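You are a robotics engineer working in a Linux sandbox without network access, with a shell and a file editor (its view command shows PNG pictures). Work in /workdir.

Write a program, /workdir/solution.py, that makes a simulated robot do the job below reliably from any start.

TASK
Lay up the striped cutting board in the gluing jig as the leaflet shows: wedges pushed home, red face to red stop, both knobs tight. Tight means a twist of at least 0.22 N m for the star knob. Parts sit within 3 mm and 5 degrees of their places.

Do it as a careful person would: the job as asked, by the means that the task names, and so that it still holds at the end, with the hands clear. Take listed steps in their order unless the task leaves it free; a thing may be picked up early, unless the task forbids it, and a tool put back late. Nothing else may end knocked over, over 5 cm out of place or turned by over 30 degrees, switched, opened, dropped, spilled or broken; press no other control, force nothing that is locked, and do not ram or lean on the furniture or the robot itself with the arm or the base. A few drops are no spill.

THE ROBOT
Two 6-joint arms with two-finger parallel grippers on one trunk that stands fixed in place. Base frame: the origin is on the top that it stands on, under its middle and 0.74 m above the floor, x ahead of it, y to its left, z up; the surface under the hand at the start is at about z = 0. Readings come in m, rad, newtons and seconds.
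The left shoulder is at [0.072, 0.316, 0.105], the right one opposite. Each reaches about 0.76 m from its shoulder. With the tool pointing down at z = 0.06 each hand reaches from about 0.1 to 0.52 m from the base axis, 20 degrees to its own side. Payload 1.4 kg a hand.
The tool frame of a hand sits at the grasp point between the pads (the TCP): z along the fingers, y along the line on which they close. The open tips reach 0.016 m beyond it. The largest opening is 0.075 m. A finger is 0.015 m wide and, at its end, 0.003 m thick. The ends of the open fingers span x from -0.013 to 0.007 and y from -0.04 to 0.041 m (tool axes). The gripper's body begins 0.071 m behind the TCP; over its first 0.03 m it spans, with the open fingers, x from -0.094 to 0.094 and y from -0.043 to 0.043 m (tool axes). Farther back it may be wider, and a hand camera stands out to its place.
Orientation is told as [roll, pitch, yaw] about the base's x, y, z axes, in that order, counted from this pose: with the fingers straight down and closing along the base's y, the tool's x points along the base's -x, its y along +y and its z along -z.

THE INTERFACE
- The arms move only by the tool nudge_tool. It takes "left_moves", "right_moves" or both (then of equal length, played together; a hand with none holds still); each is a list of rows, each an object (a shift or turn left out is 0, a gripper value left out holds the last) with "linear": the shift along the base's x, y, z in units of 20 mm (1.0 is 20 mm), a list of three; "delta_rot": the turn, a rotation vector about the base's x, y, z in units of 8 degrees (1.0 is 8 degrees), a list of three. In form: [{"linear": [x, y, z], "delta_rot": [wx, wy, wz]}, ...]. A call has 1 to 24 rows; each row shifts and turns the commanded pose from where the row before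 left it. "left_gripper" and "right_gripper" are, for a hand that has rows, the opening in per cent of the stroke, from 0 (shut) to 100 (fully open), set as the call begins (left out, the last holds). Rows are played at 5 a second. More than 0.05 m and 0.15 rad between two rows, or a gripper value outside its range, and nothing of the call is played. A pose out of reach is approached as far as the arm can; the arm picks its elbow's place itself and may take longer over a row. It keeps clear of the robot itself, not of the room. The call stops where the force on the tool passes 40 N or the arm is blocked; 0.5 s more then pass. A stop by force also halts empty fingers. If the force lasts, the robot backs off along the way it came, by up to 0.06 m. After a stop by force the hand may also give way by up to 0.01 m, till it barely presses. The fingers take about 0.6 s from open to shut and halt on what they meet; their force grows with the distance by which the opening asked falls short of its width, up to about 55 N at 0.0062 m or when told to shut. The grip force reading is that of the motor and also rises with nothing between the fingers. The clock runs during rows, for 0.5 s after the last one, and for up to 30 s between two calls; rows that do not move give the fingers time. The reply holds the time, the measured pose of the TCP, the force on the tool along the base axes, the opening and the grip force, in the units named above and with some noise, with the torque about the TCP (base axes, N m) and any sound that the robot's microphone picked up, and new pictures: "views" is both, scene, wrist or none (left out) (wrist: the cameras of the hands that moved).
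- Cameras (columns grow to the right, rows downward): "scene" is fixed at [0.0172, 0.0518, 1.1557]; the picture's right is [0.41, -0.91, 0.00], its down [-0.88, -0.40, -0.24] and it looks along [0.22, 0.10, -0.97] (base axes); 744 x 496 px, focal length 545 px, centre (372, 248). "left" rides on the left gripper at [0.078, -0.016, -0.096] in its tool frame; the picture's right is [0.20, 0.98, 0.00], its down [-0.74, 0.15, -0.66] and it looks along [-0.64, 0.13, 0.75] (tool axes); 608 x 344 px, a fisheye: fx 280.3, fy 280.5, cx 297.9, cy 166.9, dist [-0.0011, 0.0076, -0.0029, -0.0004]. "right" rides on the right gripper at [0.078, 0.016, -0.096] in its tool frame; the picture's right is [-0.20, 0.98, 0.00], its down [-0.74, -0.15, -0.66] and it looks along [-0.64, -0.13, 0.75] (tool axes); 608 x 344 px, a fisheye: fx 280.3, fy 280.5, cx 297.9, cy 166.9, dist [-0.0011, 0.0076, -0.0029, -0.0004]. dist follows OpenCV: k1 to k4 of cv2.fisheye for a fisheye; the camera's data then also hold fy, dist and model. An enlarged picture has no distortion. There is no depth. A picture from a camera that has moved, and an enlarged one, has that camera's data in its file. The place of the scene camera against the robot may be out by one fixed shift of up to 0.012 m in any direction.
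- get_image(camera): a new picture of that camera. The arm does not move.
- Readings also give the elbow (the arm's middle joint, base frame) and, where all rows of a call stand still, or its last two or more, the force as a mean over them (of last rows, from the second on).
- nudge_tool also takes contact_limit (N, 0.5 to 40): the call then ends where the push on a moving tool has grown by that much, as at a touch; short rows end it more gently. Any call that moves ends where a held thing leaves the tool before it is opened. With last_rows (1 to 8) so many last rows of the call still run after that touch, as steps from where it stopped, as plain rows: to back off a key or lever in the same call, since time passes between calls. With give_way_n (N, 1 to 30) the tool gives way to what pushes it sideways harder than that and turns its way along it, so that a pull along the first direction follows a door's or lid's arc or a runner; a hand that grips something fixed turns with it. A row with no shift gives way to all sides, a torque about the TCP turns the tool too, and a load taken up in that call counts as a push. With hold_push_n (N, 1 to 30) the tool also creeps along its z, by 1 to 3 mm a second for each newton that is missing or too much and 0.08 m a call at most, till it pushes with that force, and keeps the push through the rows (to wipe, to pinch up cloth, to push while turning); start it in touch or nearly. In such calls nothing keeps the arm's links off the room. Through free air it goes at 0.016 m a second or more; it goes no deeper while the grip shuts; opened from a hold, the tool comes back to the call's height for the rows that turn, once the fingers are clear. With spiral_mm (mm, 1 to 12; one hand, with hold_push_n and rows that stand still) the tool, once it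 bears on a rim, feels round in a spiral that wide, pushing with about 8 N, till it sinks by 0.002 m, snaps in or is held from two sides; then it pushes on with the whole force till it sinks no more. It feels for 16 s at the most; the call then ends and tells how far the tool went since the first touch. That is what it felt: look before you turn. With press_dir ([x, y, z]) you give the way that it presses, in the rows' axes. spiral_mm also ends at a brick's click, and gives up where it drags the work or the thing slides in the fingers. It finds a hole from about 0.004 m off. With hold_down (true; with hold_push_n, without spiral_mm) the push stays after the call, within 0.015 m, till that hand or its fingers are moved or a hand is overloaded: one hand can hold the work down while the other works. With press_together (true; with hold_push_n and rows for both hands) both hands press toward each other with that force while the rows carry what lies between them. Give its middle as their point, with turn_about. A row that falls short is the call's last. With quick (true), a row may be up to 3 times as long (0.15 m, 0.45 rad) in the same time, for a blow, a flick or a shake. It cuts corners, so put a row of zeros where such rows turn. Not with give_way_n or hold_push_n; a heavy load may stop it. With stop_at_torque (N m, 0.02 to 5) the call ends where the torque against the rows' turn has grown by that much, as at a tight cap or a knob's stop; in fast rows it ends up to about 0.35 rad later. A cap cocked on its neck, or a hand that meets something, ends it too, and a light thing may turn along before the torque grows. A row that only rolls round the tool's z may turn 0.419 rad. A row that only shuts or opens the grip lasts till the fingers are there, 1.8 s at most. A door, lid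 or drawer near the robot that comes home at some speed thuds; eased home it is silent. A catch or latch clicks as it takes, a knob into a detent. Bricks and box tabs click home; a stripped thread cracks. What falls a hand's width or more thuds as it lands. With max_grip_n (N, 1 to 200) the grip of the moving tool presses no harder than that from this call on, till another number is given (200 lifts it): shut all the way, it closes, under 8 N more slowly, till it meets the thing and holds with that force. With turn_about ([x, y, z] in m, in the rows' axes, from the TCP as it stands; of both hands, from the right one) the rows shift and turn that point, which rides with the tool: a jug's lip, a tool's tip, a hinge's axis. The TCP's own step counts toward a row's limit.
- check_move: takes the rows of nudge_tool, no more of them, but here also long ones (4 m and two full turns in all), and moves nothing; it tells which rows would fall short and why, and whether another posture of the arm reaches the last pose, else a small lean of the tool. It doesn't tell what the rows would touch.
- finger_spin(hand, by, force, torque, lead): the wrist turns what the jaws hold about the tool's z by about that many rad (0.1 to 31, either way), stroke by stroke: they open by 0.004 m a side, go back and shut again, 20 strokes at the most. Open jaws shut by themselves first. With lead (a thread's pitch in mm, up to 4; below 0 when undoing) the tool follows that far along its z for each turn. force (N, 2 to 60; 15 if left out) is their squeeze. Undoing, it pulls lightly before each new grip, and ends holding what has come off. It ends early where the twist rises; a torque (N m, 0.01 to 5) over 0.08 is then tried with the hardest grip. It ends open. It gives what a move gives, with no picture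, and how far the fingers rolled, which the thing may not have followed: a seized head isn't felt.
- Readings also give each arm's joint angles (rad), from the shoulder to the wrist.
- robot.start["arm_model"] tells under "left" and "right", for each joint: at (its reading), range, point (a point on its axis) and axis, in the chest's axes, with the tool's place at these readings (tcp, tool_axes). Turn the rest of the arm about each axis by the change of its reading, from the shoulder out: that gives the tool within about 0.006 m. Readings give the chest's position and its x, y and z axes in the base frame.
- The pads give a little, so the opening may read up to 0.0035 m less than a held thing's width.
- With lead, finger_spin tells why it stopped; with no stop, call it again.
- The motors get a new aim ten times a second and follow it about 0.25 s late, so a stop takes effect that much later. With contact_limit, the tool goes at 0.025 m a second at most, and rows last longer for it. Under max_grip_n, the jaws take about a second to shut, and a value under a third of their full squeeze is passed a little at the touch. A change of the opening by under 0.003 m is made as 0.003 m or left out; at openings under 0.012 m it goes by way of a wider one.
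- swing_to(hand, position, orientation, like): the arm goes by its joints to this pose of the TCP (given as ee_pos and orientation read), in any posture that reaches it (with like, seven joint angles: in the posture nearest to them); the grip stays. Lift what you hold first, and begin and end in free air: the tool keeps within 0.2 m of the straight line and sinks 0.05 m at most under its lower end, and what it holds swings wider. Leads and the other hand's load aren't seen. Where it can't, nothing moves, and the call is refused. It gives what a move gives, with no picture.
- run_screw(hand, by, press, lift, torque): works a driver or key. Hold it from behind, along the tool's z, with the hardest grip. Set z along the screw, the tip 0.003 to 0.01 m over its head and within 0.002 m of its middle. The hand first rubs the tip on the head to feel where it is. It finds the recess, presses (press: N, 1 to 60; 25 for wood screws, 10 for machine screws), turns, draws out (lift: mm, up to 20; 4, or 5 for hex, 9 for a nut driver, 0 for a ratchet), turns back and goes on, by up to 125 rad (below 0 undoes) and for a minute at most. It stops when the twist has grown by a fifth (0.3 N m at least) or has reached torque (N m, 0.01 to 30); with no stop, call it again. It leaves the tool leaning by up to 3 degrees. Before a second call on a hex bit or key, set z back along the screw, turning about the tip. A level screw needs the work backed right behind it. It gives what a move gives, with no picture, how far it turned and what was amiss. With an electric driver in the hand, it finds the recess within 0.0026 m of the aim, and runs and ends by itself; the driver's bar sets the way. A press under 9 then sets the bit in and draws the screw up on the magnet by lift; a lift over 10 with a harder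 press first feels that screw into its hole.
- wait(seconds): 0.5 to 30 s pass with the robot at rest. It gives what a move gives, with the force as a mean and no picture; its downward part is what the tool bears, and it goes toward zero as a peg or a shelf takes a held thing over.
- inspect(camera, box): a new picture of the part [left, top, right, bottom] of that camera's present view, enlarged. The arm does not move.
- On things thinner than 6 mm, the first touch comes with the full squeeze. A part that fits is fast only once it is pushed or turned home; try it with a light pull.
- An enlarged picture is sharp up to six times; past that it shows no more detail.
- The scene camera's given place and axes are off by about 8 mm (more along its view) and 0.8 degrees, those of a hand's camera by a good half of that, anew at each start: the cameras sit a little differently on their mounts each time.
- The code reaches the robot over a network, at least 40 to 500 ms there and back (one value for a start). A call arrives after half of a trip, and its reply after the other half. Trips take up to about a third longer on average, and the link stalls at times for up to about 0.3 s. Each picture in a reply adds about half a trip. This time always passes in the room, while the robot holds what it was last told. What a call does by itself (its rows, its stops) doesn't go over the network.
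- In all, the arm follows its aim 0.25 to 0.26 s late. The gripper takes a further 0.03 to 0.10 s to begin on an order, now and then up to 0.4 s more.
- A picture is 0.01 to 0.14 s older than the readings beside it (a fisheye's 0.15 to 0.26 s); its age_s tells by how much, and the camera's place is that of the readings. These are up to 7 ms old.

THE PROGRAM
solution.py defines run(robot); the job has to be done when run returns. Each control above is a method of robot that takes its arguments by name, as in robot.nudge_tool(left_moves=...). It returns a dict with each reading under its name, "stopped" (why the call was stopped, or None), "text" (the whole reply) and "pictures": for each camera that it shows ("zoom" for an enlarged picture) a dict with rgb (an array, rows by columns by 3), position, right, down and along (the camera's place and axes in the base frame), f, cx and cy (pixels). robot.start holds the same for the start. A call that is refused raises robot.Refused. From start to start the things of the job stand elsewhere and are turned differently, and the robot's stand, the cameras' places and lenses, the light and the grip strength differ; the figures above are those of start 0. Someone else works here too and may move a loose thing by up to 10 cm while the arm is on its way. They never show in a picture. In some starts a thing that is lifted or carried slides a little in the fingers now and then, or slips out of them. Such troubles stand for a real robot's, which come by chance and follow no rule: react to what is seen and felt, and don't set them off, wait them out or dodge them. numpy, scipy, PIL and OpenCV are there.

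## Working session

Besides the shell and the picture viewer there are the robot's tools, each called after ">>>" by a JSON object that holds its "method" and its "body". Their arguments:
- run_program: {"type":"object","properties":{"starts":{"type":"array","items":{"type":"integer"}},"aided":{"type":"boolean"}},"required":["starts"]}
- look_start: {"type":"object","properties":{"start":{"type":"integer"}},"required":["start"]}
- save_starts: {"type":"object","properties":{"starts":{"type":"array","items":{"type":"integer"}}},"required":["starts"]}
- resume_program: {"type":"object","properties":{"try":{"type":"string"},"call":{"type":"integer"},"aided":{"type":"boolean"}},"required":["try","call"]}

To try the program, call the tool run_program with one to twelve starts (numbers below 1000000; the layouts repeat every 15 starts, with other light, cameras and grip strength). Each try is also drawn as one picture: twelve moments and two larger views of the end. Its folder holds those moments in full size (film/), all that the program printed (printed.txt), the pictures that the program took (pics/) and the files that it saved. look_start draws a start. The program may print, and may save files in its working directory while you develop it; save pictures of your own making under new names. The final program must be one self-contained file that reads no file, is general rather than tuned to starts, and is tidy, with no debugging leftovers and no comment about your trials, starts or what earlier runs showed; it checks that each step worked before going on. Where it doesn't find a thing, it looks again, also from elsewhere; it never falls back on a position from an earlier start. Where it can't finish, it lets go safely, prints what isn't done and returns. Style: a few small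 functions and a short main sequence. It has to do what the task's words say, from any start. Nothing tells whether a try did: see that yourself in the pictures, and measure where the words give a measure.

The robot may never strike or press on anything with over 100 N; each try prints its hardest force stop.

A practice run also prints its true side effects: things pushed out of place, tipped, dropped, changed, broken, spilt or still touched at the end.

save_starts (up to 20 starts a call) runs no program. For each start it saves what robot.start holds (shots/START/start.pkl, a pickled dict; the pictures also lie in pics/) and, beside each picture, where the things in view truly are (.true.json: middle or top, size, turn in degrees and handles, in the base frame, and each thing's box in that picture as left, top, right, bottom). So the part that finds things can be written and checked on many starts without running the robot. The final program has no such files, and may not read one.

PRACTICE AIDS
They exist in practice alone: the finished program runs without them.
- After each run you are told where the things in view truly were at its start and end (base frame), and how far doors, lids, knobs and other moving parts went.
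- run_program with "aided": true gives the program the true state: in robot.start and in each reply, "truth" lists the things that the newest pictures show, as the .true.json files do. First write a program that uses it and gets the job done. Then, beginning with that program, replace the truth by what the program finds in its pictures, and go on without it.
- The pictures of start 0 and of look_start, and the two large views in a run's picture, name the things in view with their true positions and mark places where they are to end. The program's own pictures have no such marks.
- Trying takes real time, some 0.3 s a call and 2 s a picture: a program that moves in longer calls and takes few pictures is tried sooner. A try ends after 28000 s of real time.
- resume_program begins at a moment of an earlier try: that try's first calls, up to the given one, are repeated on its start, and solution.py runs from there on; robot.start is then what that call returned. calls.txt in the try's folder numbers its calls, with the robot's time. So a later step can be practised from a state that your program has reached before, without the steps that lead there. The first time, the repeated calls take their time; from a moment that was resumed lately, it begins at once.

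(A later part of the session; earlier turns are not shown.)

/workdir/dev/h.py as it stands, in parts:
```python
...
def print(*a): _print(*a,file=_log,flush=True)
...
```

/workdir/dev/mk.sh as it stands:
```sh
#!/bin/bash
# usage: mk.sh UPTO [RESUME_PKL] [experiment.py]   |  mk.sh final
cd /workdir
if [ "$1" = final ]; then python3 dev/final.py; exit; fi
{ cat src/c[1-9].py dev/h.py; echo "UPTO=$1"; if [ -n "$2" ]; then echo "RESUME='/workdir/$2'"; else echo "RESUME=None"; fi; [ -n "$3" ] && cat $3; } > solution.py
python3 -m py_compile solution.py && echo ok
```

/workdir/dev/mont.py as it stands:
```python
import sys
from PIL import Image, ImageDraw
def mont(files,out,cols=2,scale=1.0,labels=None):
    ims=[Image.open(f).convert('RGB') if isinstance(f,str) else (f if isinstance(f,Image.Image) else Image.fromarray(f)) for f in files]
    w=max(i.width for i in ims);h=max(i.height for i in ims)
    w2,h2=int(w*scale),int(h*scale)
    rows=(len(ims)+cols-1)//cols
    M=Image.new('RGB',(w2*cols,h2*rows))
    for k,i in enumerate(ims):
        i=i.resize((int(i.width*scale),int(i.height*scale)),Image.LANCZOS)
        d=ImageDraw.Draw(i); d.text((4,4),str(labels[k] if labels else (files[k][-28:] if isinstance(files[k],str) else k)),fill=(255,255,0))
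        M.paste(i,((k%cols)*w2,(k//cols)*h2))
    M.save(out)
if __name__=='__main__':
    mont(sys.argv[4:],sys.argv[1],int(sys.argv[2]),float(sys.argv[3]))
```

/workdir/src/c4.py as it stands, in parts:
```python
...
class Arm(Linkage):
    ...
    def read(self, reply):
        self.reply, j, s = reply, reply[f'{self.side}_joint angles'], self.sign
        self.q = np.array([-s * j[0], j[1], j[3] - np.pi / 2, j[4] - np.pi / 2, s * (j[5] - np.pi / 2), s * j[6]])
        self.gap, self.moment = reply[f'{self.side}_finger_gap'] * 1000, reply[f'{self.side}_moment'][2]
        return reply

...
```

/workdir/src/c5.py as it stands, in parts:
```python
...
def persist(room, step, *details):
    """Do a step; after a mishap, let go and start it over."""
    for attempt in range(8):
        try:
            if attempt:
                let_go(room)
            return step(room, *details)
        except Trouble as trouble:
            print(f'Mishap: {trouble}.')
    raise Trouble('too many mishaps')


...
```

>>> {"method": "run_program", "body": {"starts": [240,241,243,244,245,247,248,249,251,253]}}

```text
start 240: the program ran to its end; ended at 1921 s after 908 calls; force stops 0; side effects: none; picture: runs/041_start240/film.png
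truly, at the start (base frame, m): cherry strip middle [0.308, 0.511, 0.015], turned -74.0 degrees; maple strip middle [0.231, -0.075, 0.015], turned 96.0 degrees; walnut strip middle [0.142, 0.052, 0.015], turned -89.0 degrees; padauk strip middle [0.232, 0.544, 0.015], turned -91.0 degrees; maple strip middle [0.521, 0.519, 0.015], turned 179.0 degrees; cherry strip middle [0.188, 0.405, 0.015], turned 88.0 degrees; wedge middle [0.453, -0.183, 0.033], turned -151.0 degrees; wedge middle [0.409, -0.042, 0.033], turned 90.0 degrees; oak caul middle [0.334, -0.06, 0.013], turned 0.0 degrees; star knob middle [0.387, -0.244, 0.012], turned 105.0 degrees; star knob middle [0.495, -0.294, 0.012], turned -11.0 degrees; lid middle [0.637, -0.26, 0.088], turned -90.0 degrees; hand cleaner tub middle [0.637, -0.26, 0.045], turned -90.0 degrees
truly, at the end (base frame, m): cherry strip middle [0.421, 0.23, 0.033], turned 90.0 degrees; maple strip middle [0.398, 0.23, 0.033], turned 90.0 degrees; walnut strip middle [0.374, 0.231, 0.033], turned -90.0 degrees; padauk strip middle [0.352, 0.229, 0.033], turned 90.0 degrees; maple strip middle [0.336, 0.23, 0.033], turned 90.0 degrees; cherry strip middle [0.313, 0.229, 0.033], turned -90.0 degrees; wedge middle [0.28, 0.308, 0.061], turned -90.0 degrees; wedge middle [0.28, 0.152, 0.061], turned -90.0 degrees; oak caul middle [0.349, 0.231, 0.06], turned 90.0 degrees; star knob middle [0.247, 0.23, 0.085], turned 99.0 degrees; star knob middle [0.449, 0.23, 0.085], turned 98.0 degrees; narrow rail middle [0.172, -0.691, 0.01], turned -89.0 degrees; wide rail middle [0.172, -0.774, 0.01], turned -91.0 degrees; narrow rail middle [0.172, -0.862, 0.01], turned -88.0 degrees

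start 241: the program ran to its end; ended at 2142 s after 931 calls; force stops 0; side effects: none; picture: runs/041_start241/film.png
truly, at the start (base frame, m): cherry strip middle [0.291, 0.518, 0.015], turned -88.0 degrees; maple strip middle [0.117, 0.046, 0.015], turned 99.0 degrees; walnut strip middle [0.292, -0.204, 0.015], turned -86.0 degrees; padauk strip middle [0.574, 0.534, 0.015], turned -67.0 degrees; maple strip middle [0.397, 0.544, 0.015], turned -94.0 degrees; cherry strip middle [0.153, 0.465, 0.015], turned 134.0 degrees; wedge middle [0.231, -0.157, 0.033], turned 174.0 degrees; wedge middle [0.575, -0.186, 0.033], turned -107.0 degrees; oak caul middle [0.39, -0.152, 0.013], turned -6.0 degrees; star knob middle [0.191, -0.095, 0.012], turned -17.0 degrees; star knob middle [0.485, -0.162, 0.012], turned 70.0 degrees; lid middle [0.637, -0.31, 0.088], turned -90.0 degrees; hand cleaner tub middle [0.637, -0.31, 0.045], turned -90.0 degrees
truly, at the end (base frame, m): cherry strip middle [0.421, 0.181, 0.033], turned 90.0 degrees; maple strip middle [0.398, 0.181, 0.033], turned 90.0 degrees; walnut strip middle [0.374, 0.181, 0.033], turned 90.0 degrees; padauk strip middle [0.352, 0.18, 0.033], turned 90.0 degrees; maple strip middle [0.336, 0.181, 0.033], turned 90.0 degrees; cherry strip middle [0.313, 0.18, 0.033], turned -90.0 degrees; wedge middle [0.28, 0.257, 0.061], turned -90.0 degrees; wedge middle [0.28, 0.102, 0.061], turned -90.0 degrees; oak caul middle [0.348, 0.181, 0.06], turned 90.0 degrees; star knob middle [0.247, 0.18, 0.085], turned 27.0 degrees; star knob middle [0.449, 0.18, 0.085], turned 94.0 degrees; narrow rail middle [0.172, -0.741, 0.01], turned -89.0 degrees; wide rail middle [0.172, -0.824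, 0.01], turned -91.0 degrees; narrow rail middle [0.172, -0.912, 0.01], turned -88.0 degrees
Mishap: the left hand has met something.

start 243: the program ran to its end; ended at 2216 s after 925 calls; force stops 0; side effects: none; picture: runs/041_start243/film.png
truly, at the start (base frame, m): cherry strip middle [0.366, 0.569, 0.015], turned -85.0 degrees; maple strip middle [0.324, -0.085, 0.015], turned -92.0 degrees; walnut strip middle [0.155, 0.004, 0.015], turned 71.0 degrees; padauk strip middle [0.192, 0.489, 0.015], turned -127.0 degrees; maple strip middle [0.522, 0.585, 0.015], turned 123.0 degrees; cherry strip middle [0.304, 0.515, 0.015], turned -92.0 degrees; wedge middle [0.418, 0.021, 0.033], turned -4.0 degrees; wedge middle [0.511, -0.052, 0.033], turned 155.0 degrees; oak caul middle [0.369, -0.194, 0.013], turned -180.0 degrees; star knob middle [0.521, -0.175, 0.012], turned 66.0 degrees; star knob middle [0.482, -0.244, 0.012], turned -155.0 degrees; lid middle [0.637, -0.26, 0.088], turned -90.0 degrees; hand cleaner tub middle [0.637, -0.26, 0.045], turned -90.0 degrees
truly, at the end (base frame, m): cherry strip middle [0.313, 0.231, 0.033], turned -90.0 degrees; maple strip middle [0.398, 0.231, 0.033], turned -90.0 degrees; walnut strip middle [0.374, 0.231, 0.033], turned 90.0 degrees; padauk strip middle [0.352, 0.23, 0.033], turned 90.0 degrees; maple strip middle [0.336, 0.23, 0.033], turned -90.0 degrees; cherry strip middle [0.421, 0.23, 0.033], turned 90.0 degrees; wedge middle [0.28, 0.309, 0.06], turned -90.0 degrees; wedge middle [0.28, 0.152, 0.06], turned -90.0 degrees; oak caul middle [0.349, 0.231, 0.06], turned -90.0 degrees; star knob middle [0.449, 0.23, 0.085], turned 160.0 degrees; star knob middle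 [0.247, 0.23, 0.085], turned 98.0 degrees; narrow rail middle [0.172, -0.691, 0.01], turned -89.0 degrees; wide rail middle [0.172, -0.774, 0.01], turned -91.0 degrees; narrow rail middle [0.172, -0.862, 0.01], turned -88.0 degrees
Mishap: the cherry has slipped out.

start 244: the program ran to its end; ended at 2199 s after 880 calls; force stops 0; side effects: none; picture: runs/041_start244/film.png
truly, at the start (base frame, m): cherry strip middle [0.367, 0.565, 0.015], turned -92.0 degrees; maple strip middle [0.192, 0.163, 0.015], turned -79.0 degrees; walnut strip middle [0.296, -0.09, 0.015], turned -82.0 degrees; padauk strip middle [0.16, 0.568, 0.015], turned -94.0 degrees; maple strip middle [0.529, 0.513, 0.015], turned 48.0 degrees; cherry strip middle [0.303, 0.519, 0.015], turned -90.0 degrees; wedge middle [0.347, -0.252, 0.033], turned 149.0 degrees; wedge middle [0.53, -0.106, 0.033], turned 88.0 degrees; oak caul middle [0.372, -0.067, 0.013], turned 2.0 degrees; star knob middle [0.126, -0.005, 0.012], turned -83.0 degrees; star knob middle [0.184, -0.159, 0.012], turned -136.0 degrees; lid middle [0.637, -0.26, 0.088], turned -90.0 degrees; hand cleaner tub middle [0.637, -0.26, 0.045], turned -90.0 degrees
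truly, at the end (base frame, m): cherry strip middle [0.313, 0.231, 0.033], turned 90.0 degrees; maple strip middle [0.398, 0.231, 0.033], turned -90.0 degrees; walnut strip middle [0.374, 0.231, 0.033], turned -90.0 degrees; padauk strip middle [0.352, 0.23, 0.033], turned 90.0 degrees; maple strip middle [0.336, 0.23, 0.033], turned -90.0 degrees; cherry strip middle [0.421, 0.23, 0.033], turned 90.0 degrees; wedge middle [0.28, 0.308, 0.06], turned -90.0 degrees; wedge middle [0.28, 0.152, 0.06], turned -90.0 degrees; oak caul middle [0.348, 0.231, 0.06], turned 90.0 degrees; star knob middle [0.247, 0.23, 0.085], turned -20.0 degrees; star knob middle [0.449, 0.23, 0.085], turned 101.0 degrees; narrow rail middle [0.172, -0.691, 0.01], turned -89.0 degrees; wide rail middle [0.172, -0.774, 0.01], turned -91.0 degrees; narrow rail middle [0.172, -0.862, 0.01], turned -88.0 degrees

start 245: the program ran to its end; ended at 2183 s after 918 calls; force stops 0; side effects: none; picture: runs/041_start245/film.png
truly, at the start (base frame, m): cherry strip middle [0.358, 0.623, 0.015], turned -84.0 degrees; maple strip middle [0.119, 0.029, 0.015], turned -110.0 degrees; walnut strip middle [0.299, -0.02, 0.015], turned -89.0 degrees; padauk strip middle [0.052, 0.515, 0.015], turned 113.0 degrees; maple strip middle [0.42, 0.614, 0.015], turned -92.0 degrees; cherry strip middle [0.289, 0.586, 0.015], turned -88.0 degrees; wedge middle [0.4, 0.096, 0.033], turned -38.0 degrees; wedge middle [0.404, -0.026, 0.033], turned 84.0 degrees; oak caul middle [0.453, -0.217, 0.013], turned 116.0 degrees; star knob middle [0.465, 0.072, 0.012], turned -176.0 degrees; star knob middle [0.573, 0.012, 0.012], turned 0.0 degrees; leaflet middle [0.612, 0.298, 0.133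], turned -92.0 degrees; lid middle [0.637, -0.21, 0.088], turned -90.0 degrees; hand cleaner tub middle [0.637, -0.21, 0.045], turned -90.0 degrees; leaflet middle [0.586, -0.67, 0.133], turned -90.0 degrees; narrow rail middle [0.172, -0.641, 0.01], turned -89.0 degrees
truly, at the end (base frame, m): cherry strip middle [0.313, 0.279, 0.033], turned 90.0 degrees; maple strip middle [0.398, 0.281, 0.033], turned -90.0 degrees; walnut strip middle [0.374, 0.28, 0.033], turned -90.0 degrees; padauk strip middle [0.352, 0.28, 0.033], turned -90.0 degrees; maple strip middle [0.336, 0.281, 0.033], turned 90.0 degrees; cherry strip middle [0.421, 0.28, 0.033], turned 90.0 degrees; wedge middle [0.28, 0.358, 0.06], turned -90.0 degrees; wedge middle [0.28, 0.202, 0.06], turned -90.0 degrees; oak caul middle [0.349, 0.281, 0.06], turned -90.0 degrees; star knob middle [0.247, 0.28, 0.085], turned -65.0 degrees; star knob middle [0.449, 0.28, 0.085], turned -15.0 degrees; narrow rail middle [0.172, -0.641, 0.01], turned -89.0 degrees; wide rail middle [0.172, -0.724, 0.01], turned -91.0 degrees; narrow rail middle [0.172, -0.812, 0.01], turned -88.0 degrees
Mishap: the knob is not in the hand as it should be.

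start 247: the program ran to its end; ended at 935 s after 395 calls; force stops 0; side effects: none; picture: runs/041_start247/film.png
truly, at the start (base frame, m): cherry strip middle [0.639, 0.394, 0.015], turned -127.0 degrees; maple strip middle [0.213, 0.264, 0.015], turned 47.0 degrees; walnut strip middle [0.157, 0.017, 0.015], turned -130.0 degrees; padauk strip middle [0.28, 0.482, 0.015], turned -163.0 degrees; maple strip middle [0.702, 0.338, 0.015], turned -134.0 degrees; cherry strip middle [0.556, 0.568, 0.015], turned 143.0 degrees; wedge middle [0.042, 0.142, 0.033], turned -28.0 degrees; wedge middle [0.4, -0.093, 0.033], turned -116.0 degrees; oak caul middle [0.24, -0.056, 0.013], turned -45.0 degrees; star knob middle [0.042, -0.149, 0.012], turned 29.0 degrees; star knob middle [0.229, -0.174, 0.012], turned -33.0 degrees; lid middle [0.267, -0.351, 0.088], turned -135.0 degrees; hand cleaner tub middle [0.267, -0.351, 0.045], turned -135.0 degrees; leaflet middle [0.627, 0.035, 0.133], turned -135.0 degrees
truly, at the end (base frame, m): cherry strip middle [0.639, 0.394, 0.015], turned -127.0 degrees; maple strip middle [0.288, 0.357, 0.015], turned 35.0 degrees; walnut strip middle [0.157, 0.017, 0.015], turned -130.0 degrees; padauk strip middle [0.28, 0.482, 0.015], turned -163.0 degrees; maple strip middle [0.702, 0.338, 0.015], turned -134.0 degrees; cherry strip middle [0.46, 0.147, 0.033], turned -135.0 degrees; wedge middle [0.042, 0.142, 0.033], turned -28.0 degrees; wedge middle [0.4, -0.093, 0.033], turned -116.0 degrees; oak caul middle [0.24, -0.056, 0.013], turned -45.0 degrees; star knob middle [0.042, -0.149, 0.012], turned 29.0 degrees; star knob middle [0.229, -0.174, 0.012], turned -33.0 degrees; lid middle [0.267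, -0.351, 0.088], turned -135.0 degrees; hand cleaner tub middle [0.267, -0.351, 0.045], turned -135.0 degrees
Mishap: the maple is not in the hand as it should be.
Mishap: the maple is not in the hand as it should be.
Mishap: the maple is not in the hand as it should be.
Mishap: the maple is not in the hand as it should be.
Mishap: the maple is not in the hand as it should be.
Mishap: the maple is not in the hand as it should be.
Mishap: the maple is not in the hand as it should be.
Mishap: the maple is not in the hand as it should be.
Giving up. Not done: maple, walnut, padauk, maple, cherry, wedge, wedge, caul, knob, knob, tightening the knobs

start 248: the program ran to its end; ended at 2064 s after 981 calls; force stops 0; side effects: none; picture: runs/041_start248/film.png
truly, at the start (base frame, m): cherry strip middle [0.378, 0.58, 0.015], turned -63.0 degrees; maple strip middle [0.113, 0.032, 0.015], turned -71.0 degrees; walnut strip middle [0.282, -0.069, 0.015], turned -100.0 degrees; padauk strip middle [0.218, 0.558, 0.015], turned -101.0 degrees; maple strip middle [0.502, 0.677, 0.015], turned -88.0 degrees; cherry strip middle [0.079, 0.539, 0.015], turned -119.0 degrees; wedge middle [0.459, 0.056, 0.033], turned 29.0 degrees; wedge middle [0.488, 0.252, 0.033], turned -163.0 degrees; oak caul middle [0.367, -0.046, 0.013], turned 4.0 degrees; star knob middle [0.571, -0.042, 0.012], turned 89.0 degrees; star knob middle [0.503, -0.154, 0.012], turned -81.0 degrees; leaflet middle [0.621, 0.28, 0.133], turned -90.0 degrees; lid middle [0.637, -0.21, 0.088], turned -90.0 degrees; hand cleaner tub middle [0.637, -0.21, 0.045], turned -90.0 degrees; leaflet middle [0.586, -0.67, 0.133], turned -90.0 degrees; narrow rail middle [0.172, -0.641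, 0.01], turned -89.0 degrees
truly, at the end (base frame, m): cherry strip middle [0.313, 0.279, 0.033], turned 90.0 degrees; maple strip middle [0.398, 0.28, 0.033], turned -90.0 degrees; walnut strip middle [0.374, 0.281, 0.033], turned -90.0 degrees; padauk strip middle [0.352, 0.281, 0.033], turned -90.0 degrees; maple strip middle [0.336, 0.281, 0.033], turned 90.0 degrees; cherry strip middle [0.421, 0.28, 0.033], turned 90.0 degrees; wedge middle [0.28, 0.202, 0.06], turned -90.0 degrees; wedge middle [0.28, 0.358, 0.06], turned -90.0 degrees; oak caul middle [0.349, 0.281, 0.06], turned 90.0 degrees; star knob middle [0.247, 0.28, 0.085], turned 114.0 degrees; star knob middle [0.449, 0.28, 0.085], turned 161.0 degrees; narrow rail middle [0.172, -0.641, 0.01], turned -89.0 degrees; wide rail middle [0.172, -0.724, 0.01], turned -91.0 degrees; narrow rail middle [0.172, -0.812, 0.01], turned -88.0 degrees
Mishap: the padauk has slipped out.

start 249: the program ran to its end; ended at 2025 s after 881 calls; force stops 0; side effects: none; picture: runs/041_start249/film.png
truly, at the start (base frame, m): cherry strip middle [0.364, 0.556, 0.015], turned -89.0 degrees; maple strip middle [0.156, 0.153, 0.015], turned 109.0 degrees; walnut strip middle [0.281, -0.095, 0.015], turned -101.0 degrees; padauk strip middle [0.121, 0.574, 0.015], turned 128.0 degrees; maple strip middle [0.551, 0.597, 0.015], turned 55.0 degrees; cherry strip middle [0.278, 0.524, 0.015], turned -96.0 degrees; wedge middle [0.444, -0.186, 0.033], turned 169.0 degrees; wedge middle [0.36, 0.041, 0.033], turned 57.0 degrees; oak caul middle [0.369, -0.188, 0.013], turned -173.0 degrees; star knob middle [0.451, -0.093, 0.012], turned -64.0 degrees; lid middle [0.637, -0.26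, 0.088], turned -90.0 degrees; hand cleaner tub middle [0.637, -0.26, 0.045], turned -90.0 degrees
truly, at the end (base frame, m): cherry strip middle [0.313, 0.229, 0.033], turned 90.0 degrees; maple strip middle [0.398, 0.23, 0.033], turned 90.0 degrees; walnut strip middle [0.374, 0.231, 0.033], turned -90.0 degrees; padauk strip middle [0.352, 0.231, 0.033], turned -90.0 degrees; maple strip middle [0.336, 0.23, 0.033], turned 90.0 degrees; cherry strip middle [0.421, 0.229, 0.033], turned 90.0 degrees; wedge middle [0.28, 0.153, 0.06], turned -90.0 degrees; wedge middle [0.28, 0.309, 0.06], turned -90.0 degrees; oak caul middle [0.348, 0.231, 0.06], turned -90.0 degrees; star knob middle [0.247, 0.23, 0.085], turned -21.0 degrees; star knob middle [0.449, 0.23, 0.085], turned -138.0 degrees; narrow rail middle [0.172, -0.691, 0.01], turned -89.0 degrees; wide rail middle [0.172, -0.774, 0.01], turned -91.0 degrees; narrow rail middle [0.172, -0.862, 0.01], turned -88.0 degrees

start 251: the program ran to its end; ended at 2649 s after 1112 calls; force stops 0; side effects: none; picture: runs/041_start251/film.png
truly, at the start (base frame, m): cherry strip middle [0.411, 0.54, 0.015], turned -91.0 degrees; maple strip middle [0.239, -0.071, 0.015], turned -87.0 degrees; walnut strip middle [0.299, -0.086, 0.015], turned -86.0 degrees; padauk strip middle [0.233, 0.578, 0.015], turned -86.0 degrees; maple strip middle [0.615, 0.539, 0.015], turned -108.0 degrees; cherry strip middle [0.314, 0.593, 0.015], turned 102.0 degrees; wedge middle [0.623, -0.075, 0.033], turned 33.0 degrees; wedge middle [0.18, 0.104, 0.033], turned 57.0 degrees; oak caul middle [0.413, -0.107, 0.013], turned -23.0 degrees; star knob middle [0.552, -0.17, 0.012], turned -179.0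 degrees; star knob middle [0.131, -0.093, 0.012], turned -112.0 degrees; leaflet middle [0.605, 0.188, 0.133], turned -84.0 degrees; lid middle [0.637, -0.26, 0.088], turned -90.0 degrees; hand cleaner tub middle [0.637, -0.26, 0.045], turned -90.0 degrees
truly, at the end (base frame, m): cherry strip middle [0.313, 0.229, 0.033], turned 90.0 degrees; maple strip middle [0.398, 0.23, 0.033], turned -90.0 degrees; walnut strip middle [0.374, 0.231, 0.033], turned -90.0 degrees; padauk strip middle [0.352, 0.23, 0.033], turned 90.0 degrees; maple strip middle [0.336, 0.23, 0.033], turned 90.0 degrees; cherry strip middle [0.421, 0.231, 0.033], turned -90.0 degrees; wedge middle [0.28, 0.153, 0.061], turned -90.0 degrees; wedge middle [0.28, 0.308, 0.061], turned -90.0 degrees; oak caul middle [0.347, 0.231, 0.06], turned 90.0 degrees; star knob middle [0.449, 0.23, 0.085], turned -22.0 degrees; star knob middle [0.247, 0.23, 0.085], turned -82.0 degrees; narrow rail middle [0.172, -0.691, 0.01], turned -89.0 degrees; wide rail middle [0.172, -0.774, 0.01], turned -91.0 degrees; narrow rail middle [0.172, -0.862, 0.01], turned -88.0 degrees
Mishap: the maple has slipped out.
Mishap: the padauk has slipped out.
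Mishap: the wedge has slipped out.

start 253: the program ran to its end; ended at 2173 s after 880 calls; force stops 0; side effects: none; picture: runs/041_start253/film.png
truly, at the start (base frame, m): cherry strip middle [0.311, 0.58, 0.015], turned -90.0 degrees; maple strip middle [0.094, -0.004, 0.015], turned 79.0 degrees; walnut strip middle [0.211, -0.056, 0.015], turned -80.0 degrees; padauk strip middle [0.148, 0.634, 0.015], turned 40.0 degrees; maple strip middle [0.493, 0.641, 0.015], turned 135.0 degrees; cherry strip middle [0.364, 0.61, 0.015], turned 93.0 degrees; wedge middle [0.37, -0.085, 0.033], turned -162.0 degrees; wedge middle [0.369, -0.22, 0.033], turned -105.0 degrees; oak caul middle [0.303, -0.061, 0.013], turned 172.0 degrees; star knob middle [0.525, -0.082, 0.012], turned -62.0 degrees; star knob middle [0.398, 0.013, 0.012], turned -12.0 degrees; lid middle [0.587, -0.21, 0.088], turned -90.0 degrees; hand cleaner tub middle [0.587, -0.21, 0.045], turned -90.0 degrees; leaflet middle [0.536, -0.67, 0.133], turned -90.0 degrees
truly, at the end (base frame, m): cherry strip middle [0.371, 0.281, 0.033], turned 90.0 degrees; maple strip middle [0.286, 0.28, 0.033], turned 90.0 degrees; walnut strip middle [0.324, 0.281, 0.033], turned -90.0 degrees; padauk strip middle [0.302, 0.28, 0.033], turned -90.0 degrees; maple strip middle [0.348, 0.281, 0.033], turned 90.0 degrees; cherry strip middle [0.263, 0.279, 0.033], turned -90.0 degrees; wedge middle [0.23, 0.358, 0.06], turned -90.0 degrees; wedge middle [0.23, 0.202, 0.06], turned -90.0 degrees; oak caul middle [0.298, 0.281, 0.06], turned -90.0 degrees; star knob middle [0.399, 0.28, 0.085], turned -10.0 degrees; star knob middle [0.197, 0.28, 0.085], turned -20.0 degrees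; narrow rail middle [0.122, -0.641, 0.01], turned -89.0 degrees; wide rail middle [0.122, -0.724, 0.01], turned -91.0 degrees; narrow rail middle [0.122, -0.812, 0.01], turned -88.0 degrees; leaflet middle [0.536, -0.67, 0.133], turned -90.0 degrees
Mishap: the maple is gone.
```

```bash
cd /workdir && cp solution.py dev/old/final_041.py; ls runs/041_start247/pics | grep png | tr '\n' ' '; sed -n 60,140p runs/041_start247/calls.txt | cut -c1-140
```

```text
000_left.png 000_right.png 000_scene.png 008_left.png 012_left.png 015_left.png 021_left.png 025_left.png 029_left.png 032_left.png 036_right.png 040_right.png 046_right.png 056_left.png 059_left.png 074_left.png 081_left.png 094_left.png 107_left.png 112_left.png 114_left.png 121_left.png 126_left.png 137_left.png 148_left.png 151_left.png 154_left.png 159_left.png 161_left.png 168_left.png 172_left.png 181_left.png 191_left.png 194_left.png 198_left.png 203_left.png 205_left.png 211_left.png 216_left.png 226_left.png 236_left.png 239_left.png 243_left.png 247_left.png 250_left.png 256_left.png 260_left.png 269_left.png 279_left.png 282_left.png 285_left.png 290_left.png 292_left.png 298_left.png 302_left.png 313_left.png 323_left.png 326_left.png 329_left.png 333_left.png 336_left.png 342_left.png 346_left.png 354_left.png 364_left.png 367_left.png 370_left.png 375_left.png 377_left.png 383_left.png 387_left.png 396_left.png 405_left.png 408_left.png 411_left.png 416_left.png 418_left.png 424_left.png 428_left.png 436_left.png 60 148.4 s nudge_tool
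61 150.7 s nudge_tool
62 151.5 s nudge_tool
63 153.3 s nudge_tool
64 158.8 s nudge_tool
65 159.6 s nudge_tool
66 161.6 s nudge_tool
67 162.4 s swing_to
68 165.4 s nudge_tool
69 167.7 s nudge_tool
70 168.6 s swing_to
71 174.1 s nudge_tool
72 175.9 s nudge_tool
73 176.7 s nudge_tool
74 179.6 s nudge_tool
75 180.4 s swing_to
76 182.2 s nudge_tool
77 184.4 s nudge_tool
78 188.5 s nudge_tool
79 189.9 s nudge_tool
80 192.7 s nudge_tool
81 194.7 s nudge_tool
82 195.6 s swing_to
83 197.5 s nudge_tool
84 198.3 s nudge_tool
85 202.1 s nudge_tool
86 202.9 s swing_to
87 206.2 s nudge_tool
88 207.1 s nudge_tool
89 210.3 s nudge_tool
90 211.2 s nudge_tool
91 213.7 s nudge_tool
92 215.0 s nudge_tool
93 216.8 s nudge_tool
94 218.6 s nudge_tool
95 221.4 s nudge_tool
96 222.2 s nudge_tool
97 223.2 s swing_to
98 227.0 s nudge_tool
99 229.2 s nudge_tool
100 230.1 s nudge_tool
101 231.2 s swing_to
102 232.8 s nudge_tool
103 234.4 s nudge_tool
104 235.2 s swing_to
105 237.6 s nudge_tool
106 238.5 s swing_to
107 240.1 s nudge_tool
108 245.3 s swing_to
109 248.7 s nudge_tool
110 249.5 s nudge_tool
111 254.1 s nudge_tool
112 256.8 s nudge_tool
113 257.6 s swing_to
114 260.6 s nudge_tool
115 262.6 s nudge_tool
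116 264.2 s nudge_tool
117 265.1 s swing_to
118 269.3 s nudge_tool
119 270.1 s nudge_tool
120 271.0 s swing_to
121 275.4 s nudge_tool
122 276.2 s nudge_tool
123 277.1 s swing_to
124 280.9 s nudge_tool
125 281.7 s nudge_tool
126 301.1 s nudge_tool
127 301.9 s swing_to
128 305.8 s nudge_tool
129 306.6 s nudge_tool
130 309.8 s nudge_tool
131 310.6 s nudge_tool
132 313.1 s nudge_tool
133 314.4 s nudge_tool
134 316.4 s nudge_tool
135 318.2 s nudge_tool
136 321.0 s nudge_tool
137 321.8 s nudge_tool
138 322.8 s swing_to
139 325.9 s nudge_tool
140 328.2 s nudge_tool
```

```bash
cd /workdir && P=runs/041_start247/pics; python3 dev/mont.py dev/m1.png 3 1 $P/074_left.png $P/112_left.png $P/114_left.png $P/121_left.png $P/126_left.png $P/168_left.png $P/211_left.png $P/256_left.png $P/424_left.png
```

```text
(no output)
```

View /workdir/dev/m1.png

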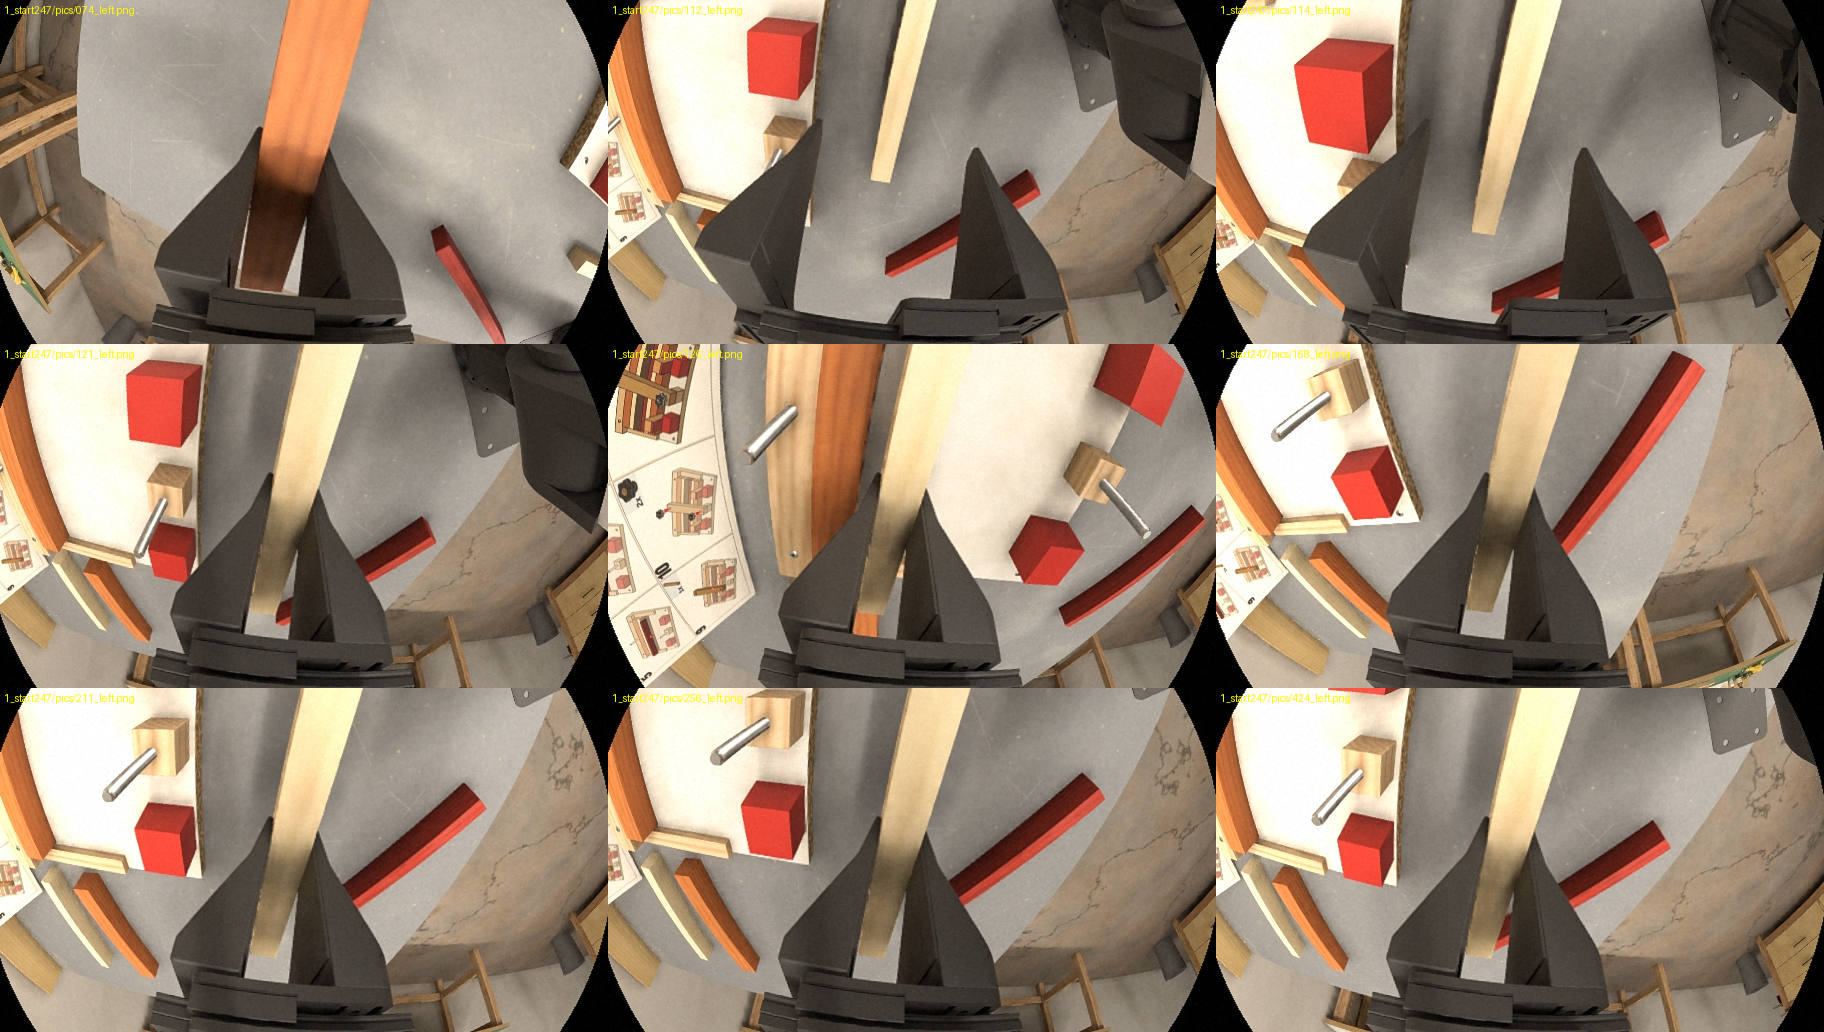

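```bash
cd /workdir && python3 - <<'E'
import cv2,numpy as np,glob
im=cv2.imread('runs/041_start247/pics/126_left.png')[...,::-1]
for v in (20,60,100,130): print(v,[tuple(int(c) for c in im[v,u]) for u in range(330-v//4-12,372-v//4,4)])
cv2.imwrite('dev/m1.png',cv2.resize(im[...,::-1][:300,150:500],None,fx=3,fy=3))
rows=[]
for d in sorted(glob.glob('runs/0[34][901]_start*')):
    if d[5:8] not in('039','040','041'): continue
    fs=sorted(glob.glob(d+'/pics/*_left.png'))[10:24]
    b=[(cv2.imread(f)[...,1]>248).mean() for f in fs]
    rows.append((round(max(b),3),round(np.mean(b),3),d[5:]))
print(sorted(rows)[::-1])
E
```

```text
20 [(255, 248, 203), (253, 247, 198), (252, 245, 200), (253, 246, 196), (255, 247, 197), (255, 246, 194), (253, 242, 194), (255, 250, 203), (255, 253, 209), (255, 250, 206), (255, 249, 204), (255, 248, 211), (252, 246, 225), (254, 248, 226)]
60 [(253, 241, 190), (255, 243, 190), (253, 240, 187), (255, 241, 188), (255, 243, 187), (255, 239, 184), (254, 242, 191), (251, 245, 195), (255, 248, 201), (255, 249, 202), (255, 250, 205), (253, 244, 219), (255, 251, 229), (254, 246, 225)]
100 [(255, 234, 181), (254, 235, 181), (255, 235, 176), (254, 229, 171), (255, 225, 168), (251, 221, 164), (251, 228, 174), (255, 238, 187), (253, 236, 185), (250, 235, 186), (251, 233, 210), (255, 242, 219), (251, 242, 222), (254, 243, 222)]
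130 [(248, 217, 161), (250, 220, 160), (251, 218, 158), (248, 214, 155), (248, 214, 156), (248, 214, 160), (248, 219, 164), (255, 226, 174), (254, 223, 172), (239, 217, 179), (240, 225, 205), (241, 229, 205), (251, 236, 215), (255, 241, 217)]
[(np.float64(0.192), np.float64(0.072), '040_start239'), (np.float64(0.165), np.float64(0.075), '041_start247'), (np.float64(0.158), np.float64(0.081), '040_start232'), (np.float64(0.157), np.float64(0.054), '041_start251'), (np.float64(0.135), np.float64(0.049), '039_start211'), (np.float64(0.134), np.float64(0.026), '039_start213'), (np.float64(0.126), np.float64(0.049), '041_start244'), (np.float64(0.121), np.float64(0.043), '041_start241'), (np.float64(0.121), np.float64(0.016), '040_start235'), (np.float64(0.084), np.float64(0.008), '040_start237'), (np.float64(0.077), np.float64(0.011), '041_start253'), (np.float64(0.073), np.float64(0.014), '041_start240'), (np.float64(0.071), np.float64(0.016), '040_start230'), (np.float64(0.066), np.float64(0.013), '039_start219'), (np.float64(0.048), np.float64(0.006), '039_start221'), (np.float64(0.033), np.float64(0.006), '041_start249'), (np.float64(0.026), np.float64(0.005), '041_start243'), (np.float64(0.026), np.float64(0.004), '040_start226'), (np.float64(0.016), np.float64(0.001), '039_start223'), (np.float64(0.012), np.float64(0.001), '039_start210'), (np.float64(0.003), np.float64(0.0), '039_start214'), (np.float64(0.001), np.float64(0.0), '039_start218'), (np.float64(0.001), np.float64(0.0), '039_start217'), (np.float64(0.0), np.float64(0.0), '041_start248'), (np.float64(0.0), np.float64(0.0), '041_start245'), (np.float64(0.0), np.float64(0.0), '040_start231'), (np.float64(0.0), np.float64(0.0), '040_start227'), (np.float64(0.0), np.float64(0.0), '039_start224')]
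```

View /workdir/dev/m1.png

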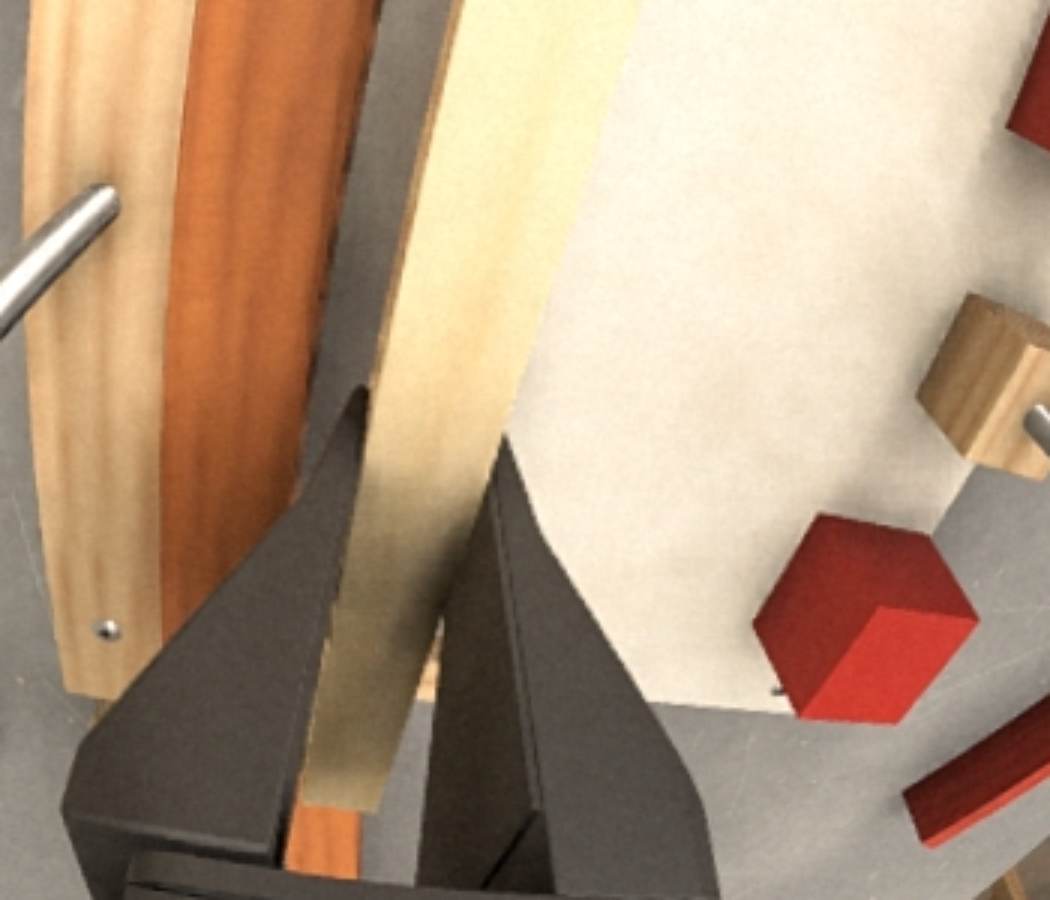

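```bash
cd /workdir && cat > dev/marg.py <<'E'
import glob,re,sys,collections
for d in sorted(sum([glob.glob(f'runs/{r}_start*') for r in sys.argv[1:]],[])):
    L=open(d+'/log.txt',errors='ignore').read().split('\n');out=[];ctx=[]
    for i,l in enumerate(L):
        m=re.match(r'\s*measure#(\d+) (\w+) True share ([\d.]+)',l)
        if m and i+1<len(L) and (L[i+1].startswith('< check_hold') or 'OFF' in L[i+1]) and float(m[3])<.72 and m[2]!='knob':
            out.append(f"{m[2][:3]}{'H' if L[i+1].startswith('<') else 'I'}#{m[1]}:{m[3]}")
    print(d[5:],*out)
E
python3 dev/marg.py 039 040
```

```text
039_start210
039_start211
039_start213 wedH#336:0.63
039_start214
039_start217
039_start218
039_start219
039_start221
039_start223 padH#233:0.64
039_start224
040_start226
040_start227
040_start230
040_start231
040_start232 mapH#97:0.68 cheH#272:0.70
040_start235 mapI#255:0.71
040_start237
040_start239
```

```bash
cd /workdir && sed -i 's/for attempt in range(8):/for attempt in range(2):/' src/c5.py && dev/mk.sh 2; sed -i 's/for attempt in range(2):/for attempt in range(8):/' src/c5.py; diff src/c5.py dev/old/src_i/c5.py && echo same; sed -n 89,130p dev/h.py
```

```text
ok
same
def report(room):
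    for t in room.things: print('  thing',t.kind,t.T[:3,3],twist(t.T)[3:]/DEG,'in jig',twist(inv(room.jig.T)@t.T)*[1,1,1,57.3,57.3,57.3])
def run(robot):
    robot=Proxy(robot);room=Room(robot);t0=time.process_time()
    try:
        if RESUME: load(room,RESUME)
        else: survey(room);report(room);dump(room,'c0')
        if 'experiment' in globals(): experiment(room)
        else:
          for kind,place,method in steps()[len(room.fitted):UPTO]:
            print("=== fit",kind);persist(room,fit,kind,place,method);dump(room,'c%d'%len(room.fitted))
          if len(room.fitted)==11: print("=== fit clamp");persist(room,clamp)
          room.left.park()
    except Exception as e:
        print(traceback.format_exc());_print('FAIL',repr(e)[:200]);dump(room,'cx')
    pickle.dump(CMD,open('cmd.pkl','wb'));report(room);_print('fitted',len(room.fitted),'calls',robot.n,'cpu %.0f'%(time.process_time()-t0))
```

>>> {"method": "run_program", "body": {"starts": [247]}}

```text
start 247: the program ran to its end; ended at 330 s after 142 calls; force stops 0; side effects: cb strip1 is still touched; picture: runs/042_start247/film.png
truly, at the start (base frame, m): cherry strip middle [0.639, 0.394, 0.015], turned -127.0 degrees; maple strip middle [0.213, 0.264, 0.015], turned 47.0 degrees; walnut strip middle [0.157, 0.017, 0.015], turned -130.0 degrees; padauk strip middle [0.28, 0.482, 0.015], turned -163.0 degrees; maple strip middle [0.702, 0.338, 0.015], turned -134.0 degrees; cherry strip middle [0.556, 0.568, 0.015], turned 143.0 degrees; wedge middle [0.042, 0.142, 0.033], turned -28.0 degrees; wedge middle [0.4, -0.093, 0.033], turned -116.0 degrees; oak caul middle [0.24, -0.056, 0.013], turned -45.0 degrees; star knob middle [0.042, -0.149, 0.012], turned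 29.0 degrees; star knob middle [0.229, -0.174, 0.012], turned -33.0 degrees; lid middle [0.267, -0.351, 0.088], turned -135.0 degrees; hand cleaner tub middle [0.267, -0.351, 0.045], turned -135.0 degrees; leaflet middle [0.627, 0.035, 0.133], turned -135.0 degrees
truly, at the end (base frame, m): cherry strip middle [0.639, 0.394, 0.015], turned -127.0 degrees; maple strip middle [0.434, 0.171, 0.071], turned 46.0 degrees; walnut strip middle [0.157, 0.017, 0.015], turned -130.0 degrees; padauk strip middle [0.28, 0.482, 0.015], turned -163.0 degrees; maple strip middle [0.702, 0.338, 0.015], turned -134.0 degrees; cherry strip middle [0.46, 0.147, 0.033], turned -135.0 degrees; wedge middle [0.042, 0.142, 0.033], turned -28.0 degrees; wedge middle [0.4, -0.093, 0.033], turned -116.0 degrees; oak caul middle [0.24, -0.056, 0.013], turned -45.0 degrees; star knob middle [0.042, -0.149, 0.012], turned 29.0 degrees; star knob middle [0.229, -0.174, 0.012], turned -33.0 degrees; lid middle [0.267, -0.351, 0.088], turned -135.0 degrees; leaflet middle [0.627, 0.035, 0.133], turned -135.0 degrees; hand cleaner tub middle [0.267, -0.351, 0.045], turned -135.0 degrees
FAIL Trouble('too many mishaps')
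fitted 1 calls 142 cpu 71
```

```bash
cd /workdir && cp dev/old/final_041.py solution.py; grep -a -E "measure#.* maple|Mishap" runs/042_start247/log.txt | cut -c1-100 | awk '!s[$1]++ || /Mish/' | head -30; sed -n 30,43p dev/h.py
```

```text
    measure#6 maple True share 0.95 moved [ 5.59 -1.95 -1.11  0.03  0.13  0.01]
    measure#9 maple True share 0.94 moved [ 0.28  0.1   0.51 -0.02 -0.06 -0.  ]
    measure#12 maple True share 1.00 moved [-0.06 -1.18  0.81 -0.11 -0.03 -0.04]
    measure#16 maple True share 1.00 moved [-1.39  1.44 -2.25  0.23  0.12 -0.04]
    measure#19 maple True share 0.96 moved [ 2.62  2.71 -0.27  0.06 -0.03  0.35]
    measure#22 maple True share 0.83 moved [ 0.21  0.64 -0.3   0.05 -0.    0.03]
    measure#28 maple True share 0.98 moved [ 0.98  1.68  2.35 -0.   -0.2   0.17]
    measure#31 maple True share 0.98 moved [-0.57 -6.48 -1.27 -0.12  0.08 -0.38]
    measure#35 maple True share 0.61 moved [-2.8   5.58 -6.22  0.08  0.46  0.37]
    measure#89 maple True share 1.00 moved [-0.52  0.29 -0.06 -0.06 -0.   -1.01]
    measure#91 maple True share 0.99 moved [-0.23 -0.09 -0.11 -0.07 -0.01  0.02]
    measure#97 maple True share 0.99 moved [-1.07  0.26  1.14 -0.25  0.87 -0.12]
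    measure#101 maple False share 0.52 moved [ 0.  0. -0.  0.  0.  0.]
Mishap: the maple is not in the hand as it should be.
    measure#111 maple True share 1.00 moved [ 0.    0.1   0.15  0.04  0.09 -0.15]
    measure#120 maple True share 0.96 moved [-0.33  2.08 -0.62  0.34  0.28 -0.36]
    measure#123 maple True share 0.97 moved [ 0.02 -2.05  0.52 -0.05  0.83  0.79]
    measure#126 maple True share 0.95 moved [-0.36  0.05 -0.07 -0.45 -0.27 -0.19]
    measure#130 maple True share 1.00 moved [-0.38 -1.07 -0.03 -0.05 -0.01  0.04]
    measure#132 maple True share 0.98 moved [-0.32  0.16 -0.08 -0.06 -0.02  0.17]
    measure#138 maple True share 0.99 moved [-0.59  0.27  0.67 -0.07  0.25 -0.24]
    measure#142 maple False share 0.54 moved [-0. -0.  0.  0.  0.  0.]
Mishap: the maple is not in the hand as it should be.
def look(s):
    p=_look(s);p.n=s.robot.n;p.seen=[]
    if s.robot.r is not None and hasattr(s.robot,'last'):
        d=dict(s.robot.last['pictures'][s.side]);d['rgb']=cv2.imencode('.png',d['rgb'])[1];dump(s.room,'s%03d'%p.n,dict(pic=d,side=s.side,truth=s.robot.last.get('truth')))
    return p
Arm.look=look
_measure=Picture.measure
def measure(s,thing,others=(),least=.55):
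    e=s.view(thing);r=_measure(s,thing,others,least)
    if r is not None: print('    measure#%d'%s.n,thing.kind,r,'share %.2f'%s.share,'moved',twist(inv(e)@s.view(thing))*[1,1,1,57.3,57.3,57.3])
    if r is not None: s.seen=[x for x in s.seen if x[0] is not thing]+[(thing,s.view(thing))];draw(s)
    return r
Picture.measure=measure
Room.note=lambda s,tag,pic,thing,score,T,*a:print('    ',tag,'#%d'%pic.n,thing.kind,'%.2f'%score,apply(T,thing.shape.middle),'%.0f tilt %.0f'%(np.arctan2(T[1,0],T[0,0])/DEG,np.arccos(T[2,2].clip(-1,1))/DEG),*['%.2f'%x for x in a])
```

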